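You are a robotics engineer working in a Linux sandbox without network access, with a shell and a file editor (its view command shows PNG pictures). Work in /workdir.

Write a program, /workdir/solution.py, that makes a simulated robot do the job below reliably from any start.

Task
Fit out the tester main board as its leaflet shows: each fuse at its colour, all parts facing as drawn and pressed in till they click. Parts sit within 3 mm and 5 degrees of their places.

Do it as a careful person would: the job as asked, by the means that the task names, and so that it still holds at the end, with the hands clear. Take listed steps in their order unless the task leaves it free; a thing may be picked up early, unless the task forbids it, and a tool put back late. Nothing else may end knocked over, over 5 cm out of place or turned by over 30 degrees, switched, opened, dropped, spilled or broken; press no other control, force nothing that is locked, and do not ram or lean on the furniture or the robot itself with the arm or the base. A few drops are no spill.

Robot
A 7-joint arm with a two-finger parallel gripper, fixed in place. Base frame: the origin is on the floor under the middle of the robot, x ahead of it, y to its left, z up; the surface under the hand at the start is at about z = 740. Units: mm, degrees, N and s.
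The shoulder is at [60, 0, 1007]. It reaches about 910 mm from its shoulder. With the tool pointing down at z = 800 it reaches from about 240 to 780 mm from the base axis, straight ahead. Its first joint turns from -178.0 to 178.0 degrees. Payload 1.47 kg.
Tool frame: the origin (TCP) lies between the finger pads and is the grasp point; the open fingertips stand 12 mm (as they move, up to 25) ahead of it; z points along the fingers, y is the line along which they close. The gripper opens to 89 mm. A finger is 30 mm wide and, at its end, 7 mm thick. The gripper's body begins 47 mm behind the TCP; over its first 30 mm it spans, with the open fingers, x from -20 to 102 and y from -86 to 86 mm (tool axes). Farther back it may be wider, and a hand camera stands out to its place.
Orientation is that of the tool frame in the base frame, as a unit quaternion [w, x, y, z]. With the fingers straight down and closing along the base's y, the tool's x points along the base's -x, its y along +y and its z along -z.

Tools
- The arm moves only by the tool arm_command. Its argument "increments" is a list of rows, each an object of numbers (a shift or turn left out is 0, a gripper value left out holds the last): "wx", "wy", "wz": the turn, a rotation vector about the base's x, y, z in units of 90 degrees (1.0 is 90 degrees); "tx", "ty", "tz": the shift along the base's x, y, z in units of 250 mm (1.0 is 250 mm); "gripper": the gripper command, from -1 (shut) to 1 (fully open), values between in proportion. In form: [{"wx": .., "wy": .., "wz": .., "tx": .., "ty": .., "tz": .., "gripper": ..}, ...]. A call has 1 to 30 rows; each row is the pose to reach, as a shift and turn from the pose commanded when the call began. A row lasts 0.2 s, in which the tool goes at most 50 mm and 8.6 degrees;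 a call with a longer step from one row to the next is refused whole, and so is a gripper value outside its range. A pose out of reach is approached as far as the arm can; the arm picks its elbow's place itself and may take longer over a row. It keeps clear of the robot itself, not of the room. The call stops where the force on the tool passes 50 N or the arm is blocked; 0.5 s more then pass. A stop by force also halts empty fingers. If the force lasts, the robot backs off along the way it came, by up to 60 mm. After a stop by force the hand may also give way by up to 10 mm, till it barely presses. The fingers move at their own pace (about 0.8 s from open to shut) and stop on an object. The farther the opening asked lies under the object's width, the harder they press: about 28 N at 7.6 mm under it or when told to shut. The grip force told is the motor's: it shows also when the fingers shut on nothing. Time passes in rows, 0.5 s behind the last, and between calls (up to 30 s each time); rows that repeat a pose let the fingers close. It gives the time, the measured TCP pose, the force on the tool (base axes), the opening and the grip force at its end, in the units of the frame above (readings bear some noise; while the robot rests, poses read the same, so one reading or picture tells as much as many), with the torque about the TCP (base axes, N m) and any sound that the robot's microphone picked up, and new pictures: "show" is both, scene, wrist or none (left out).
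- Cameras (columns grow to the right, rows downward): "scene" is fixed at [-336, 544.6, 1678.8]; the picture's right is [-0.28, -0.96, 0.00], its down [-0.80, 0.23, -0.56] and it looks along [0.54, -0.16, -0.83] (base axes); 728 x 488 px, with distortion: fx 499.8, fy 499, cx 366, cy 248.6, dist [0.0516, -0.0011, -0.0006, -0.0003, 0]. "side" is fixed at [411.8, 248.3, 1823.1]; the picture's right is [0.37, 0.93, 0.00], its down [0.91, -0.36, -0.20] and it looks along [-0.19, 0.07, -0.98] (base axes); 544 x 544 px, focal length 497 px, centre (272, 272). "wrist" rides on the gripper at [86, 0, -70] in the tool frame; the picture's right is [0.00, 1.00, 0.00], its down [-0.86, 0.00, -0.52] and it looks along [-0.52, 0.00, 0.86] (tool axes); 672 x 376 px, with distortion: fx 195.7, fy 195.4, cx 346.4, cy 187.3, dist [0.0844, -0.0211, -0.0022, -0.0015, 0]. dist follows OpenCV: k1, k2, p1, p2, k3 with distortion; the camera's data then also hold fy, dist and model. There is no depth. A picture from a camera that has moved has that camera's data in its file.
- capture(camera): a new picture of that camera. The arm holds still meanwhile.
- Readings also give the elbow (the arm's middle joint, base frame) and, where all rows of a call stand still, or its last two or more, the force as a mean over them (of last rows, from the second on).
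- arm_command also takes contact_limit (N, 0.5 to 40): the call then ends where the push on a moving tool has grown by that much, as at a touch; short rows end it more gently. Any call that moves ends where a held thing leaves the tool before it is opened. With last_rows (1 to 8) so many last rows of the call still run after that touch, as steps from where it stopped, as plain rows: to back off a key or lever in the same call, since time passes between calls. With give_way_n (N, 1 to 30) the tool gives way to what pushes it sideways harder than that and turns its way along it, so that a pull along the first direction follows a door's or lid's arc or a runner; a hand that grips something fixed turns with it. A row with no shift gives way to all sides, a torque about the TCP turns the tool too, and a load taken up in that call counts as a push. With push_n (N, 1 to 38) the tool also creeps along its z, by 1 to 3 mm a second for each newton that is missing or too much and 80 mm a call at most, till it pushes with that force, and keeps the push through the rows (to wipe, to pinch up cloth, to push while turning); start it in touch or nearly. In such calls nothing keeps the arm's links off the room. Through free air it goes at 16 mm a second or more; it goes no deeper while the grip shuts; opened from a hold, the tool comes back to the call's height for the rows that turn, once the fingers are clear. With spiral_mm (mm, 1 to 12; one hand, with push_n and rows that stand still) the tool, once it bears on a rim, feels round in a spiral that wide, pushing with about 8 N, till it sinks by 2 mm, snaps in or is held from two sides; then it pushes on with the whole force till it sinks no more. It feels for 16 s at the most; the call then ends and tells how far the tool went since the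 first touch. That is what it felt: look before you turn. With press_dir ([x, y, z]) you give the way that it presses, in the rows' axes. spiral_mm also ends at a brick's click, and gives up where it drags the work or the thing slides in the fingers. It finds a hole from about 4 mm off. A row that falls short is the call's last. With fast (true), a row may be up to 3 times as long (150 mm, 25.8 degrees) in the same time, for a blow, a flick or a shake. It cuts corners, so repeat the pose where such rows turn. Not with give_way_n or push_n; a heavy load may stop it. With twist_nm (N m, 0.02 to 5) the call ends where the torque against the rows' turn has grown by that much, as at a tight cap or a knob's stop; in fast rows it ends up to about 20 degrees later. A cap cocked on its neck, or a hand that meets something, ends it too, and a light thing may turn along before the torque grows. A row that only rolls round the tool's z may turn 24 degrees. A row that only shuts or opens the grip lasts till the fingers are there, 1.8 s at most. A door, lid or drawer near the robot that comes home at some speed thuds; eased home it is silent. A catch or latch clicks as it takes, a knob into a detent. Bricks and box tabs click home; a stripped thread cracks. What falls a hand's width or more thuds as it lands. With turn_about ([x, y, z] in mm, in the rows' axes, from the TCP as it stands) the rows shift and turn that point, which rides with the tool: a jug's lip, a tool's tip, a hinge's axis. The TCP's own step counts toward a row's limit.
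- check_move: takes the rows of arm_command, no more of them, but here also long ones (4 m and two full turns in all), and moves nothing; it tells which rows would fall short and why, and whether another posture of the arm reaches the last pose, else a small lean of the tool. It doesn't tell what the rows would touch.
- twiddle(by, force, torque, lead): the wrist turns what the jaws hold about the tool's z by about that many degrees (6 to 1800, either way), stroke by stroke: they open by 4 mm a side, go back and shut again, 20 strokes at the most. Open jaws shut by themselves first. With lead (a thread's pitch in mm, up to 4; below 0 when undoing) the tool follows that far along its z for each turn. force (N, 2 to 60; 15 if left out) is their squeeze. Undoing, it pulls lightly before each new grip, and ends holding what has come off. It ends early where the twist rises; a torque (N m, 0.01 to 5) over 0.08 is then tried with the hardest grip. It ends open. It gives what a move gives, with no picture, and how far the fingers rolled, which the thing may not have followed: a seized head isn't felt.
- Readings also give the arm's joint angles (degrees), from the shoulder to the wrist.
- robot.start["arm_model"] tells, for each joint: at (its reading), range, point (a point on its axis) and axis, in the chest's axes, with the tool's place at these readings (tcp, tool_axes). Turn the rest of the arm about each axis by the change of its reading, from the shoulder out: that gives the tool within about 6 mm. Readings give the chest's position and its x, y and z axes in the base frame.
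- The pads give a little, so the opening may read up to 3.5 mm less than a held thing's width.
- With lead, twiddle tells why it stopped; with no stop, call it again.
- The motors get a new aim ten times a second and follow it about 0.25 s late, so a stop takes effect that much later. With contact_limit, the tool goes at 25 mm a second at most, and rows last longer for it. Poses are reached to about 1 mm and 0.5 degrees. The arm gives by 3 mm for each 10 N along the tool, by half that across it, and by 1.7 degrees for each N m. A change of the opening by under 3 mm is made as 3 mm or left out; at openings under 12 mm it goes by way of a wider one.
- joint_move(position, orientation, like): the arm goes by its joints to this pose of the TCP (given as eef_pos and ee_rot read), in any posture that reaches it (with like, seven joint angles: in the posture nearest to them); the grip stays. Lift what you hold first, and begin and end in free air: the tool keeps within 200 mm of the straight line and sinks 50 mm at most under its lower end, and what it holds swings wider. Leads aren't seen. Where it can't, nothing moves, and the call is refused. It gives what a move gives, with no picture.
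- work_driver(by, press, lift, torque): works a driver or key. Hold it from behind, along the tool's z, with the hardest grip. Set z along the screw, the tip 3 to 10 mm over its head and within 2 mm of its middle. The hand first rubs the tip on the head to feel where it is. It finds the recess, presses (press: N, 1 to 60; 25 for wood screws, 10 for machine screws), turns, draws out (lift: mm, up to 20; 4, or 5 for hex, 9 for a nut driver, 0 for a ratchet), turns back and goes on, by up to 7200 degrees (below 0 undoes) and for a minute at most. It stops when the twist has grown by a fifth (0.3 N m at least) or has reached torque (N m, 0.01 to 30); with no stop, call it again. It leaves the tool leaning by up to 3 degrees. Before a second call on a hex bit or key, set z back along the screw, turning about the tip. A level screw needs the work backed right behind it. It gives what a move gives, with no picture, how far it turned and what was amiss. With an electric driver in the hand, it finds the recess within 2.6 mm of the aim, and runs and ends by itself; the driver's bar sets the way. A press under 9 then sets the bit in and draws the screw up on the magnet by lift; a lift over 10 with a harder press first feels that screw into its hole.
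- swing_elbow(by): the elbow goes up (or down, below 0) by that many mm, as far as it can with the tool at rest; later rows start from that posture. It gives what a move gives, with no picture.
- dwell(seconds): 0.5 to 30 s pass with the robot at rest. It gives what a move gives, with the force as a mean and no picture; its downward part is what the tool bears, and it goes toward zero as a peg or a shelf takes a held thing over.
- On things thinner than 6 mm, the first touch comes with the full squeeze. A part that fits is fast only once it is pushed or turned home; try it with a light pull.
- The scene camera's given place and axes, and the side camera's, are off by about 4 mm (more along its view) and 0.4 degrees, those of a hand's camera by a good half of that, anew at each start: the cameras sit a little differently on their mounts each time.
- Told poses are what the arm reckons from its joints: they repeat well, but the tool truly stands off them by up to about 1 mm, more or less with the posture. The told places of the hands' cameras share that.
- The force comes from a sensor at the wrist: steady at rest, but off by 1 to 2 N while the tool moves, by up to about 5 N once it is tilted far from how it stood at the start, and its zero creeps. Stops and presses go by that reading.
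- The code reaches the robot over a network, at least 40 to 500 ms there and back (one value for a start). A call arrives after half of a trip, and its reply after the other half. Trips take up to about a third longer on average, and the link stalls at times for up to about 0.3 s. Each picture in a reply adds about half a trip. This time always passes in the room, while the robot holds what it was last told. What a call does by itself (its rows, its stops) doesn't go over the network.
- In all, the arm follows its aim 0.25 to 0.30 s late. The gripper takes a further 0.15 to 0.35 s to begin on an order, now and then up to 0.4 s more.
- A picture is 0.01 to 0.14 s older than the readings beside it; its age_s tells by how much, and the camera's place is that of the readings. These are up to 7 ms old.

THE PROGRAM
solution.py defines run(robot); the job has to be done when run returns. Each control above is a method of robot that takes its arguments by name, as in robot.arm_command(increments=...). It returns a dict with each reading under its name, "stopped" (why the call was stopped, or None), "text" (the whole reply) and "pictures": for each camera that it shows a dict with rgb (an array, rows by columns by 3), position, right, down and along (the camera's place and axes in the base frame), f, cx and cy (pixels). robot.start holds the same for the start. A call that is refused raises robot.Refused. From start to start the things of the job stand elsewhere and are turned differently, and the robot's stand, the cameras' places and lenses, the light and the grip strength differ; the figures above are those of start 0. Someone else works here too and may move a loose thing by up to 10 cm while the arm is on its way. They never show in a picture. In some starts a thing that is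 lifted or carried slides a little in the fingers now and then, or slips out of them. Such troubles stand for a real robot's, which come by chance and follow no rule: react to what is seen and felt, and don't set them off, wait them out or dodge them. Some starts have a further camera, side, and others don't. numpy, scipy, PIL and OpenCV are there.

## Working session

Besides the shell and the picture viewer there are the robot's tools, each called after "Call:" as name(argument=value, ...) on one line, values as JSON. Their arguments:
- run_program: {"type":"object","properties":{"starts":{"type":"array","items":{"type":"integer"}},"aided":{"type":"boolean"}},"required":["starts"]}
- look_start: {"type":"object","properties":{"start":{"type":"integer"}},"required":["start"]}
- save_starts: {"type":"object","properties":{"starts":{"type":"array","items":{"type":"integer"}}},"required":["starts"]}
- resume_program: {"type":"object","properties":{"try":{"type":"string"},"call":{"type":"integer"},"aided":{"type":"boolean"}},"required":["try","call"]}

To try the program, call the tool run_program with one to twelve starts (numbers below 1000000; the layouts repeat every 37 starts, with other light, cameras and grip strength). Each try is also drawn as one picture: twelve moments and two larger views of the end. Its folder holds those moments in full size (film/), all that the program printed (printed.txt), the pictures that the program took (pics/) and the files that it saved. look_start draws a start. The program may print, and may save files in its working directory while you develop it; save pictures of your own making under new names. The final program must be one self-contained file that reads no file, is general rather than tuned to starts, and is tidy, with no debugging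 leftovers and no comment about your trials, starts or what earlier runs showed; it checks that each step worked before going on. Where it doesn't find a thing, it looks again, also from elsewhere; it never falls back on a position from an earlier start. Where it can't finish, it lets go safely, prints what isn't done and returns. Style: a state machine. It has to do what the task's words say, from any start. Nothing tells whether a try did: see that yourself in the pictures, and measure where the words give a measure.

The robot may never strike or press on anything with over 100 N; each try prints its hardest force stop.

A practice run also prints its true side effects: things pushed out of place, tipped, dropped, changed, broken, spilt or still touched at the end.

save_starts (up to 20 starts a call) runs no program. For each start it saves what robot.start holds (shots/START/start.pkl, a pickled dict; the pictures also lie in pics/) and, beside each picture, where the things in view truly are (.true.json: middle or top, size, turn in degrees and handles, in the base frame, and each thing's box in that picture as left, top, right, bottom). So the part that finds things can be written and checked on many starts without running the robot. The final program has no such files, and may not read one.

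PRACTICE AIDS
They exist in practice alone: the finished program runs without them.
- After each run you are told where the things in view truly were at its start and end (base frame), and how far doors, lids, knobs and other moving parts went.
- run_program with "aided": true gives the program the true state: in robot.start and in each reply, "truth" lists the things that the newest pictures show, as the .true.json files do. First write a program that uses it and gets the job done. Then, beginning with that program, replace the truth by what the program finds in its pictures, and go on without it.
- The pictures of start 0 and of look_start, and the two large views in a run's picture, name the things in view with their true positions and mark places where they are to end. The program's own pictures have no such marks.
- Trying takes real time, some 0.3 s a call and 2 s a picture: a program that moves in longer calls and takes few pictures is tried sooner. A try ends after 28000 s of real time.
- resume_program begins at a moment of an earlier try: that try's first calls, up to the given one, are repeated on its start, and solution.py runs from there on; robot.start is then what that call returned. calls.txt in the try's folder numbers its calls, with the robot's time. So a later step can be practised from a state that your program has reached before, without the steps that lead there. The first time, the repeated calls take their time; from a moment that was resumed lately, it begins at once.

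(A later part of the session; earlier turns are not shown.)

```bash
cd /workdir; cat src/40_arm.py src/50_plan.py
```

```text
# ---------------------------------------------------------------- the arm

class Kinematics:
    """Forward and inverse kinematics for many postures at once, in any one frame."""
    MAST = (-100, 168, 0)
    LOWEST = (-180, -55, -180, -180, -180, -15, -180)

    def __init__(self, start, base):
        model = start["arm_model"]
        chest = base @ pose(np.array(start["chest axes"]).T, start["chest position"])
        self.zero, self.limits = np.array(model["at"]), np.array(model["range"])
        self.points = apply(chest, np.array(model["point"]))
        self.axes = unit(np.array(model["axis"]) @ chest[:3, :3].T)
        self.tool = chest @ pose(np.array(model["tool_axes"]).T, model["tcp"])
        self.chest, self.shoulder, self.mast = chest, self.points[0], apply(chest, np.array([self.MAST]))[0]
        self.limits[:, 0] = np.maximum(self.limits[:, 0], self.LOWEST)

    def forward(self, q):
        """Tool poses, and a point on each joint's axis and its direction."""
        R = turn((q - self.zero)[..., None] * self.axes)
        links = pose(R, self.points - (R @ self.points[:, :, None])[..., 0])
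        for i in range(1, 7):
            links[:, i] = links[:, i - 1] @ links[:, i]
        points = apply(links, self.points[:, None])[:, :, 0]
        return links[:, 6] @ self.tool, points, (links[..., :3, :3] @ self.axes[:, :, None])[..., 0]

    def strain(self, q):
        """How awkward postures are, and the slope of that."""
        weight = np.array([0, 0, 1 / 60, 0, 1 / 110, 0, 1 / 250]) ** 2
        over = (q - np.clip(q, self.limits[:, 0] + 25, self.limits[:, 1] - 25)) / 15
        return (weight * q * q + over ** 2).sum(1), 2 * weight * q + over / 7.5

    def clear(self, joints, relief):
        """Whether the links, given by the points on the joints' axes, are clear of the stand's mast and the bench."""
        share = np.linspace(0, 1, 8)[:, None]
        links = np.concatenate([(1 - share) * joints[:, [a]] + share * joints[:, [b]] for a, b in ((1, 3), (3, 5), (5, 6))], 1)
        ball = 55 * unit(grid((-1, 0, 1), (-1, 0, 1), (-1, -0.01)))
        return ((norm((links - self.mast)[..., :2], axis=2) > 85).all(1)
                & (relief.gap(pose(p=links[:, [13, 14, 15, 23]]), ball, Relief.WIDE) > 5).all(1))

    def solve(self, goal, q, steps=30, relax=True):
        """Postures that reach the goals, starting from q, and whether each does."""
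        for left in range(steps, -1, -1):
            tool, points, axes = self.forward(q)
            spin = rotvec(goal[..., :3, :3] @ tool[:, :3, :3].swapaxes(1, 2))
            error = np.c_[(goal[..., :3, 3] - tool[:, :3, 3]) / 300, np.radians(spin)]
            if left == 0:
                return q, norm(error, axis=1) < 2e-3
            Jt = np.concatenate([np.cross(axes, tool[:, None, :3, 3] - points) / 300, axes], 2)
            J = Jt.swapaxes(1, 2)
            ease = np.clip(-150 * self.strain(q)[1], -10, 10) * (relax and left > 6)
            ease = np.radians(ease)[..., None]
            step = ease + Jt @ np.linalg.solve(J @ Jt + 1e-3 * np.eye(6), error[..., None] - J @ ease)
            step = np.degrees(step[..., 0])
            step /= np.maximum(1, abs(step).max(1, keepdims=True) / 25)
            q = np.clip(q + step, self.limits[:, 0] + 5, self.limits[:, 1] - 5)

    def postures(self, goals):
        """Several postures for each goal, and their strain; infinite where one fails or can't lift the tool clear."""
        seeds = np.array([[swing, 0, -swing, 90, twist, 60, roll] for roll in (-110, 0, 110)
                          for swing, twist in ((0, 0), (-25, 50), (25, -50))], float)
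        wrist = (goals[:, :3, 3] - 200 * goals[:, :3, 2] - self.shoulder) @ self.chest[:3, :3]
        q = np.tile(seeds, (len(goals), 1, 1))
        q[..., 0] += np.degrees(np.arctan2(wrist[:, 1], wrist[:, 0]))[:, None]
        goals = np.repeat(goals, len(seeds), 0)
        q, ok = self.solve(goals, q.reshape(-1, 7))
        ok &= self.solve(lifted(backed(goals), np.maximum(78 - goals[:, 2, 3], -15)), q, 8, False)[1]
        strain = np.where(ok, self.strain(q)[0], np.inf)
        return q.reshape(-1, len(seeds), 7), strain.reshape(-1, len(seeds))


@lru_cache(None)
def finger_points(width, opening):
    """Points on the space that the fingers' ends sweep as they shut from an opening to a width."""
    tip, inner, outer = finger_tip(width), width / 2 + 0.8, opening / 2
    pieces = (((-15.5, 15.5), (inner, outer + 7), (tip - 30, tip)),
              ((-10, 10), (outer + 7, outer + 15), (tip - 30, tip - 9)))
    shape = Shape(*[box("black", x, side * np.array(y), z) for x, y, z in pieces for side in (-1, 1)])
    return np.concatenate([shape.wire(5)[0], shape.corners.reshape(-1, 3)])


@lru_cache(None)
def body_points(opening):
    """Points on the rest of the hand."""
    links = finger_shape(opening)
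    points = np.concatenate([PALM.skin(22)[0], PALM.wire(22)[0], PALM.corners.reshape(-1, 3),
                             links.corners.reshape(-1, 3), links.wire(20)[0]])
    points = points[points[:, 2] < -12]
    return points[np.unique(np.round(points / 9), axis=0, return_index=True)[1]]


def way_out(tools):
    """The steepest way up that open fingers can take without brushing what stands between them."""
    return unit(Z - tools[..., 2, 1, None] * tools[..., :3, 1])


def backed(tools, distance=25):
    return pose(p=distance * way_out(tools)) @ tools


def rocked(tools, angle):
    """Poses tilted sideways about the outer edge of one fingertip, with a fuse's length between the fingers."""
    edge = np.array([0, np.sign(angle) * (29 / 2 + 7), finger_tip(29)])
    return tools @ pose(about(X, angle), edge) @ pose(p=-edge)


class Trouble(Exception):
    """A step did not go as planned."""


class Arm:
    """The robot, commanded in the bench frame."""
    CRUISE = 48

    def __init__(self, robot):
        self.robot, self.reply = robot, robot.start
        self.mount, self.gain, self.bias, self.load = np.eye(4), None, np.zeros(3), np.zeros((0, 3))
        self.refused, self.clicks = np.zeros((0, 7)), 0
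        self.use_bench(np.eye(4))

    def use_bench(self, bench):
        self.bench, self.model = bench, Kinematics(self.robot.start, inv(bench))
        column = Shape(box("white", span(0, 170), span(0, 170), (-300, 70)))
        self.column = column, pose(self.model.chest[:3, :3], self.model.shoulder)

    def relief(self, bodies):
        """All that the arm has to keep clear of, given the bodies on the bench."""
        return Relief(bodies + [(SURROUNDINGS, np.eye(4)), self.column])

    @property
    def tool(self):
        rotation = Rotation.from_quat(np.roll(self.reply["ee_rot"], -1))
        return inv(self.bench) @ pose(rotation.as_matrix(), self.reply["eef_pos"] + self.bias)

    @property
    def joints(self):
        return np.array(self.reply["joint angles"])

    @property
    def width(self):
        return self.reply["grip_width"]

    @property
    def force(self):
        return self.bench[:3, :3].T @ self.reply.get("mean force", self.reply["contact_force"])

    @property
    def outline(self):
        """Points on the hand and on what it holds."""
        opening = round(self.width)
        return np.concatenate([finger_points(opening, opening), body_points(opening), self.load])

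    def look(self, fingers_hidden=True):
        """A new view from the hand's camera, whose place also corrects the told place of the tool."""
        view = View.of(self.robot.capture(camera="wrist")["pictures"]["wrist"], inv(self.bench))
        self.bias = self.bias + self.bench[:3, :3] @ (view.camera @ inv(LENS) - self.tool)[:3, 3]
        view.camera = view.camera @ self.mount
        view.hide_hand(self.width if fingers_hidden else None, inv(LENS @ self.mount))
        if self.gain is not None:
            balance(view, self.gain)
        return view

    def command(self, rows, **options):
        self.reply = self.robot.arm_command(increments=rows, **options)
        heard = [line for line in self.reply["text"].splitlines() if line.startswith("heard")]
        self.clicks += any("snap" in line or "click" in line for line in heard)
        return self.reply["stopped"]

    def grip(self, opening):
        self.command([{"gripper": float(np.clip(opening / 44.4 - 1, -1, 1))}])

    def line(self, goal, step=35, **options):
        """Moves straight; gives the reason if the robot stopped on the way."""
        shift = self.bench[:3, :3] @ (goal - self.tool)[:3, 3]
        spin = self.bench[:3, :3] @ rotvec(goal[:3, :3] @ self.tool[:3, :3].T)
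        count = int(min(max(norm(shift) / step, norm(spin) / 8), 29)) + 1
        rows = np.outer(np.arange(1, count + 1) / count, np.r_[shift / 250, spin / 90]).tolist()
        return self.command([dict(zip(("tx", "ty", "tz", "wx", "wy", "wz"), row)) for row in rows], **options)

    def ease_to(self, goal, force, way=None):
        """Comes down on a pose, along the fingers' way out unless told another, till it touches with a force.

        Gives the distance that is left.
        """
        entry = backed(goal) if way is None else pose(p=12 * way) @ goal
        if entry[2, 3] > self.tool[2, 3] - 3 or not self.line(entry, contact_limit=force + 2):
            self.line(goal, 6, contact_limit=force)
        return norm((goal - self.tool)[:3, 3])

    def nudge(self, shift):
        """Shifts the place that the motors aim at, and rests there to feel the force."""
        return self.command([dict(zip(("tx", "ty", "tz"), (self.bench[:3, :3] @ shift / 250).tolist()))] * 3)

    def push_down(self, floor, force, zero):
        """Pushes down till it clicks, gets below a height or takes a force, then eases off.

        The arm yields askew under load, which would jam the pins; so each step also gives way sideways.
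        """
        clicks, aim, felt = self.clicks, self.tool[:3, 3], self.force - zero
        for _ in range(25):
            if self.clicks > clicks or self.tool[2, 3] < floor or felt[2] > force:
                break
            step = np.r_[np.clip(felt[:2] / 4, -1.5, 1.5), -2.2]
            if self.nudge(step):
                return
            aim, felt = aim + step, self.force - zero
        if felt[2] > 4:
            self.nudge(self.tool[:3, 3] - aim)

    def feel_in(self):
        """Feels round for the slots under what is held, till it sinks into them."""
        self.command([{"tz": 0.0}] * 4, push_n=9, spiral_mm=2.5, press_dir=[0, 0, -1])

    def at(self, goal, tolerance=2.5):
        return norm((goal - self.tool)[:3, 3]) < tolerance and angle_between(goal, self.tool) < tolerance

    def over(self, T, relief, outline=None):
        """The lowest pose straight over T that is well clear of everything."""
        outline = self.outline if outline is None else outline
        lowest = apply(T, outline)[:, 2].min()
        return lifted(T, max(0, self.CRUISE - lowest, 12 - relief.gap(T, outline, Relief.WIDE)))

    def rise(self, relief):
        goal = self.over(self.tool, relief)
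        if not self.at(goal, 4):
            return self.line(goal, 20)

    def postures(self, goals, relief):
        """Several postures for each goal, and their strain (infinite where one fails or collides)."""
        q, strain = self.model.postures(goals)
        clear = self.model.clear(self.model.forward(q.reshape(-1, 7))[1], relief).reshape(strain.shape)
        clear &= (abs(q[:, :, None] - self.refused).max(3) > 15).all(2)
        return q, np.where(clear, strain, np.inf)

    def routes(self, goal, posture):
        """Lists of postures to pass through on the way to a goal, the most direct first."""
        yield posture[None]
        for rise, shares in itertools.product((0, 25, 55, 90, 140, 200), ([0.5], [0, 1], [0.33, 0.67], [0, 0.5, 1])):
            shares = np.array(shares)[:, None]
            q = self.joints + shares * (posture - self.joints)
            places = self.tool[:3, 3] + shares * (goal - self.tool)[:3, 3] + rise * Z
            q, reached = self.model.solve(pose(self.model.forward(q)[0][:, :3, :3], places), q, 10, False)
            if reached.all():
                yield np.concatenate([q, posture[None]])

    def safe(self, route, relief, over_table):
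        """Whether a route stays in free air and, if asked, keeps the tool over the table."""
        stops = np.concatenate([self.joints[None], route])
        q = np.concatenate([np.linspace(a, b, int(abs(b - a).max() / 2.5) + 3)[1:] for a, b in zip(stops, stops[1:])])
        tools, joints, _ = self.model.forward(q)
        places, ends = tools[:, :2, 3], tools[[0, -1], :2, 3]
        low, high = np.minimum(ends.min(0) - 12, (-370, -140)), np.maximum(ends.max(0) + 12, (360, 170))
        if over_table and ((places < low) | (places > high)).any():
            return False
        lowest = apply(tools, self.outline)[..., 2].min()
        return (lowest > self.CRUISE - 14 and relief.gap(tools, self.outline, Relief.WIDE).min() > 4
                and self.model.clear(joints[len(joints) // 8:], relief).all())

    def travel(self, goal, posture, relief):
        """Goes through free air to a pose, in the posture nearest to a given one; tells whether there was a way."""
        if self.rise(relief):
            raise Trouble("stopped while lifting")
        (nearest,), (reached,) = self.model.solve(goal, posture[None], 12, False)
        routes = (route for over_table in (True, False)[len(self.load) == 0:] for route in self.routes(goal, nearest)
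                  if self.safe(route, relief, over_table))
        for route in itertools.islice(routes, 3 * int(reached)):
            if all(map(self.swing_to, [*self.model.forward(route)[0][:-1], goal], route)):
                return True
        self.refused = np.vstack([self.refused[-15:], posture])
        return False

    def swing_to(self, goal, posture):
        """Moves by the joints, unless the robot refuses."""
        goal = self.bench @ goal
        try:
            self.reply = self.robot.joint_move(
                position=(goal[:3, 3] - self.bias).tolist(), like=posture.tolist(),
                orientation=np.roll(Rotation.from_matrix(goal[:3, :3]).as_quat(), 1).tolist())
        except self.robot.Refused:
            return False
        if self.reply["stopped"]:
            raise Trouble("stopped on the way")
        return True

    def aim(self, tools, relief, costs=0):
        """Goes to the handiest of some poses, or as low over it as is safe; tells whether it could."""
        tools = np.array([self.over(T, relief) for T in tools])
        q, strain = self.postures(tools, relief)
        cost = np.where(strain < 4, strain, np.inf) + (abs(q - self.joints).max(2) / 110) ** 2 + np.reshape(costs, (-1, 1))
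        for _ in range(3):
            best = np.unravel_index(cost.argmin(), cost.shape)
            if cost[best] < np.inf and self.travel(tools[best[0]], q[best], relief):
                return True
            cost[abs(q - q[best]).max(2) < 25] = np.inf
< truncated lines 296-350 >
...d(tools[each[slanted]], back), fingers, Relief.TIGHT)
            tight[slanted] = np.minimum(tight[slanted], on_the_way)
        each, tight = each[tight > 0], tight[tight > 0]
        clearance = relief.gap(tools[each], body, Relief.ROOMY)
        each, tight, clearance = (values[clearance > 4] for values in (each, tight, clearance))
        scores[each] = (np.minimum(tight, 2.5) / 6 + np.minimum(clearance, 16) / 12
                        + 1.5 * (relief.gap(tools[each], fingers, Relief.SNUG) > 0)
                        + 0.5 * (relief.gap(tools[each], fingers, Relief.ROOMY) > 0)
                        - 3.5 * (1.1 + tools[each, 2, 2]) ** 2 - 4 * tools[each, 2, 1] ** 2 - 3.7)
    return scores


def best_of_each(groups, scores, count):
    """The numbers of the best member of each group, the best first."""
    order = np.argsort(-scores)[:np.isfinite(scores).sum()]
    return order[np.sort(np.unique(groups[order], return_index=True)[1])][:count]


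def resting(shape, down):
    """The pose of a shape on the table over the origin, with one of its directions pointing down."""
    T = pose(swing(np.array(down), -Z)) @ pose(p=-shape.middle)
    return lifted(T, TABLE - shape.lowest(T))


def on_bare_table(T, grasps, play):
    return grasps["score"] + room(Relief([]), T @ grasps["pose"], grasps["span"], grasps["span"] + play)


@lru_cache(None)
def sequels(shape, down, for_seat):
    """The best grasps on a resting shape; to go on to a seat they have to come from near its top."""
    grasps = grasps_of(shape)
    scores = on_bare_table(resting(shape, down), grasps, 14) - 5 * for_seat * grasps["pose"][:, 2, 2]
    return grasps[best_of_each(grasps["attitude"], scores, 4 if for_seat else 16)]


def touches(part, tools, width):
    """Grasps of a width from poses of the tool in the bench frame."""
    grasps = np.zeros(len(tools), GRASP)
    grasps["pose"], grasps["attitude"] = inv(part.pose) @ tools, np.arange(len(tools))
    grasps["span"] = grasps["width"] = width
    return grasps


class Plan:
    """To take a part with a grasp and bring it to a goal, which is a seat or a place on the table.

    `manner` names the state that deals with the part once the hand is over it.
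    """

    def __init__(self, part, grasp, goal, seat, postures, score=0, manner="pick"):
        self.part, self.grasp, self.goal, self.seat, self.score = part, grasp.copy(), goal, seat, score
        (self.pick_posture, self.place_posture), self.manner = postures, manner


class Planner:
    """Finds ways to move one part; one that is in the way has to leave its place."""
    RELEASE, ROCK = 8, 18

    def __init__(self, arm, scene, part, in_the_way=False):
        self.arm, self.scene, self.part, self.shape, self.in_the_way = arm, scene, part, part.shape, in_the_way
        self.relief = arm.relief(scene.bodies(part))
        self.picks, self.postures = np.zeros(0, GRASP), {}

    def handiness(self, tools, spans, openings):
        """The room for the hand at some poses, less a rough cost of stretching or folding the arm."""
        reach = norm(tools[:, :3, 3] - 250 * tools[:, :3, 2] - self.arm.model.shoulder, axis=1)
        return room(self.relief, tools, spans, openings) - (np.maximum(abs(reach - 470) - 180, 0) / 70) ** 2

    def skewed(self, grasps, skew):
        """Grasps turned about the vertical, which take the part by its edges."""
        grasps["pose"] = inv(self.part.pose) @ nudged(self.part.pose, (0, 0, 0, 0, 0, skew), self.shape.middle) @ grasps["pose"]
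        across = inv(grasps["pose"])[:, 1] @ np.c_[self.shape.corners.reshape(-1, 3), np.ones(8 * len(self.shape.low))].T
        grasps["span"], grasps["width"] = np.minimum(4 * np.ceil(abs(across).max(1) / 2), 74), np.nan
        return grasps

    def find_picks(self, skew=0):
        """Lists the grasps by which the part can be lifted from where it lies."""
        grasps = grasps_of(self.shape).copy()
        if self.scene.wedged(self.part):
            return self
        return self.rate(self.skewed(grasps[grasps["hold"] > 7], skew) if skew else grasps)

    def rate(self, grasps, plays=((14, 0), (8, 0.6), (4, 1.6))):
        """Lists those of some grasps that the arm can take, with an opening, a score and a posture for each."""
        tools, fits = self.part.pose @ grasps["pose"], np.full(len(grasps), -np.inf)
        for play, cost in plays:
            tight = np.flatnonzero(fits < -1.2 - cost)
            score = self.handiness(tools[tight], grasps["span"][tight], grasps["span"][tight] + play) - cost
            better = tight[score > fits[tight]]
            fits[better], grasps["opening"][better] = score[score > fits[tight]], grasps["span"][better] + play
        grasps["score"] += fits
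        for failed in self.part.failed_grasps:
            grasps["score"] -= 2 * np.exp(-(angle_between(tools, failed) / 25) ** 2)
        leaders = best_of_each(grasps["attitude"], grasps["score"], 90)
        cost = np.full(grasps["attitude"].max() + 1, np.inf)
        if len(leaders):
            q, strain = self.arm.postures(tools[leaders], self.relief)
            cost[grasps["attitude"][leaders]] = strain.min(1)
            self.postures = dict(zip(grasps["attitude"][leaders], q[np.arange(len(q)), strain.argmin(1)]))
        grasps["score"] -= cost[grasps["attitude"]]
        self.picks = grasps[np.isfinite(grasps["score"])]
        return self

    def holding(self, plan):
        """Leaves only the grasp that the hand has on the part."""
        self.picks, self.postures = np.array([plan.grasp]), {plan.grasp["attitude"]: plan.pick_posture}
        return self

    def best(self, grasps, goals, scores, groups, seat=None, manner="pick"):
        """The best plan among pairs of a grasp and a goal, once the room and the reach there count."""
        tools = goals @ grasps["pose"]
        scores = scores + self.handiness(tools, grasps["span"], grasps["span"] + self.RELEASE)
        leaders = best_of_each(groups, scores, 36)
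        if len(leaders):
            q, strain = self.arm.postures(tools[leaders], self.relief)
            first = np.array([self.postures[attitude] for attitude in grasps["attitude"][leaders]])
            total = scores[leaders, None] - strain - (abs(q - first[:, None]).max(2) / 250) ** 2
            i, j = np.unravel_index(total.argmax(), total.shape)
            if np.isfinite(total[i, j]):
                grasp, goal = grasps[leaders[i]], goals[leaders[i]]
                return Plan(self.part, grasp, goal, seat, (first[i], q[i, j]), total[i, j], manner)

    def insertion(self, seat):
        """A plan that takes the part straight to a seat."""
        firm = self.picks[(self.picks["hold"] > 5.5) & (self.picks["score"] > self.picks["score"].max() - 6)]
        turns = [np.eye(4), HALF_TURN][:1 + self.part.kind.reversible]
        grasps, flip = np.tile(firm, len(turns)), np.repeat(np.arange(len(turns)), len(firm))
        scores = grasps["score"] + np.minimum(grasps["hold"] - 10, 0) / 4
        return self.best(grasps, (seat @ turns)[flip], scores, 2 * grasps["attitude"] + flip, seat)

    def spots(self):
        """Places on the bare table, well apart, and a score for each."""
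        free = cv2.distanceTransform((self.relief.height[0] < TABLE + 1).astype(np.uint8), cv2.DIST_L2, 5)
        places = grid(np.arange(-375, 361, 5), np.arange(-145, 181, 5))
        clear, way = free[tuple((places - Relief.CORNER).astype(int).T)], norm(places - self.part.middle[:2], axis=1)
        reach = norm(places - self.arm.model.shoulder[:2], axis=1)
        brink = np.minimum(places[:, 1] - BENCH.bounds[0, 1], BENCH.bounds[1, 0] - places[:, 0])
        scores = (np.minimum(clear - 40, 0) / 12 + np.minimum(brink - 60, 0) / 25 - way / 700
                  - (np.maximum(abs(reach - 470) - 120, 0) / 120) ** 2 - 3 * (self.in_the_way & (way < 70)))
        scores[(clear < self.shape.size.max() / 2 + 6) | (places[:, 1] > 50) & (abs(places[:, 0]) < 280)] = -np.inf
        chosen = []
        while len(chosen) < 7 and np.isfinite(scores.max()):
            chosen.append((places[scores.argmax()], scores.max()))
            scores[norm(places - chosen[-1][0], axis=1) < 70] = -np.inf
        return chosen

    def prospects(self, goals, down, for_seat=True):
        """How handy the part is to take up at each of some poses with a direction pointing down."""
        again = sequels(self.shape, down, for_seat)
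        tools, spans = (goals[:, None] @ again["pose"]).reshape(-1, 4, 4), np.tile(again["span"], len(goals))
        return self.handiness(tools, spans, spans + (14 if for_seat else 8)).reshape(len(goals), -1).max(1)

    def parking(self, downs, cost=0):
        """A plan that sets the part down, handy to take up again, with one of some directions pointing down."""
        options, spots = [], self.spots()
        for down in map(tuple, downs):
            rest = resting(self.shape, down)
            picks = best_of_each(self.picks["attitude"], on_bare_table(rest, self.picks, self.RELEASE), 8)
            goals = [(pose(about(Z, yaw), (*place, 0)) @ rest, worth) for place, worth in spots for yaw in range(0, 360, 30)]
            if len(picks) and goals:
                later = self.prospects(np.array([goal for goal, _ in goals]), down)
                later = np.maximum(later - max(later.max(), -3), -5)
                options += [(i, goal, worth + bonus) for i in picks for (goal, worth), bonus in zip(goals, later)]
        if options:
            each, goals, worth = map(np.array, zip(*options))
            lottery = 0.6 * np.random.default_rng(self.part.moves).random(len(each))
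            return self.best(self.picks[each], goals, self.picks["score"][each] + worth + lottery - cost, np.arange(len(each)))

    def steady_rests(self):
        """The ways to rest that are square to the part's sides and not too tall to stand."""
        rests = self.shape.rests
        return rests[(abs(rests).max(1) > 0.97) & (abs(rests) @ self.shape.size < 45)]

    def shifting(self, cost=0):
        """A plan that sets the part down elsewhere, as nearly the same way up as it can rest."""
        rests = self.steady_rests()
        likeness = -rests @ self.part.pose[2, :3]
        return self.parking(rests[likeness > likeness.max() - 0.3], cost)

    def turns_left(self, down):
        """How often a part that rests with a direction pointing down has to be set down anew."""
        return 1.0 * (abs(down[..., 1]) < 0.7) if self.part.kind.reversible else np.round(down[..., 2] + 1)

    def idling(self):
        """The cost of a move that turns the part no nearer to its seat."""
        return 0 if self.in_the_way else 3 + 1.5 * self.part.moves

    def plan(self, seats):
        """The best plan with the listed grasps, counting each further handling against it; None if there is none."""
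        if not len(self.picks):
            return self.rocking() if self.scene.wedged(self.part) else None
        plans, now = [], self.turns_left(-self.part.pose[2, :3])
        for plan in filter(None, map(self.insertion, seats)):
            plans.append(plan)
            if plan.score > 1.5:
                return plan
        rests = self.steady_rests()
        turns = self.turns_left(rests) + 0.25 * (abs(rests[:, 0]) > 0.5)
        for left in np.unique(turns):
            cost = 1.5 + 2.5 * (left - np.clip(now - 1, 0, left)) + (left >= now) * self.idling()
            if all(plan.score < self.picks["score"].max() - cost for plan in plans):
                plans += filter(None, [self.parking(rests[turns == left], cost)])
        return best_plan(plans)

    def fetching(self):
        """The best plan that takes the part askew, to set it down where it is handier."""
        return best_plan(self.find_picks(skew).shifting(6 + self.idling()) for skew in (-40, -20, 20, 40))

    def rocking(self):
        """A plan to hold a wedged fuse by its ends, with the fingertips on the foam and room to rock."""
        T = self.part.pose
        yaws = np.degrees(np.arctan2(T[1, 0], T[0, 0])) + np.array([-90, 90])
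        tools = pose(about(Z, yaws) @ DOWNWARD, np.r_[self.part.middle[:2], FOAM_TOP + 2.5 + finger_tip(29)])
        grasps, spans = touches(self.part, tools, 29), np.full(2, 29)
        grasps["score"] = np.minimum(*[room(self.relief, rocked(tools, side * self.ROCK), spans, spans + 4)
                                       for side in (-1, 1)]) / 4
        picks = self.rate(grasps).picks
        return self.best(picks, np.tile(T, (len(picks), 1, 1)), picks["score"], picks["attitude"], manner="loosen")

    def dragging(self):
        """A plan that slides the part over the table, under the shut fingers, to where it is handier."""
        shape, T, middle = self.shape, self.part.pose, self.part.middle
        top = Relief([(shape, T)]).height[(Relief.SNUG, *(middle[:2] - Relief.CORNER).astype(int))]
        if shape.lowest(T) > TABLE + 2.5:
            return None
        yaws, leans = grid(range(0, 360, 30), (0, -15, 15)).T
        tips = pose(about(Z, yaws) @ about(X, leans) @ DOWNWARD, np.r_[middle[:2], top])
        tools = lifted(tips, 7 * abs(tips[:, 2, 1])) @ pose(p=-finger_tip(0) * Z)
        picks = self.rate(touches(self.part, tools, 0), [(0, 0)]).picks
        changes = grid(*[np.arange(-75, 76, 15)] * 2, [0], [0], [0], (0, -45, 45, -90, 90))
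        shares = np.linspace(0, 1, 11)
        paths = nudged(T, changes[:, None] * shares[:, None], shape.middle)
        rubbing = (self.relief.gaps(paths, shape.wire(5)[0], Relief.TIGHT) < -2.5).sum(2)
        ends = apply(paths[:, -1], shape.middle[None])[:, 0]
        free = (rubbing <= rubbing[:, :1] * (shares < 0.45)).all(1) & (ends[:, 0] < 365) & (ends[:, 1] > -150)
        if not len(picks) or not free.any():
            return None
        goals = paths[free, -1]
        worth = self.prospects(goals, tuple(-T[2, :3]), False) - abs(changes[free]).sum(1) / 120 - 4 - self.idling()
        each, best = grid(range(len(picks)), np.argsort(-worth)[:10]).T.astype(int)
        halfway = room(self.relief, paths[free, 5][best] @ picks["pose"][each], picks["span"][each], picks["span"][each])
        scores = picks["score"][each] + worth[best] + halfway / 4
        return self.best(picks[each], goals[best], scores, np.arange(len(each)), manner="drag")

    def slide_out(self):
        """The least level shift that takes the held part from under anything that overhangs it."""
        shifts = grid(*[np.arange(-12, 13, 2)] * 2, [1.5])
        moves = pose(p=shifts)
        free = self.relief.gap(moves @ self.part.pose, self.shape.wire(5)[0], Relief.TIGHT) > -3
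        free &= self.relief.gap(moves @ self.arm.tool, finger_points(*[round(self.arm.width)] * 2), Relief.TIGHT) > -1
        if free.any() and self.shape.lowest(self.part.pose) < TABLE + 3:
            return shifts[free][norm(shifts[free], axis=1).argmin()]
        return np.zeros(3)


def best_plan(plans):
    return max(filter(None, plans), key=lambda plan: plan.score, default=None)
```

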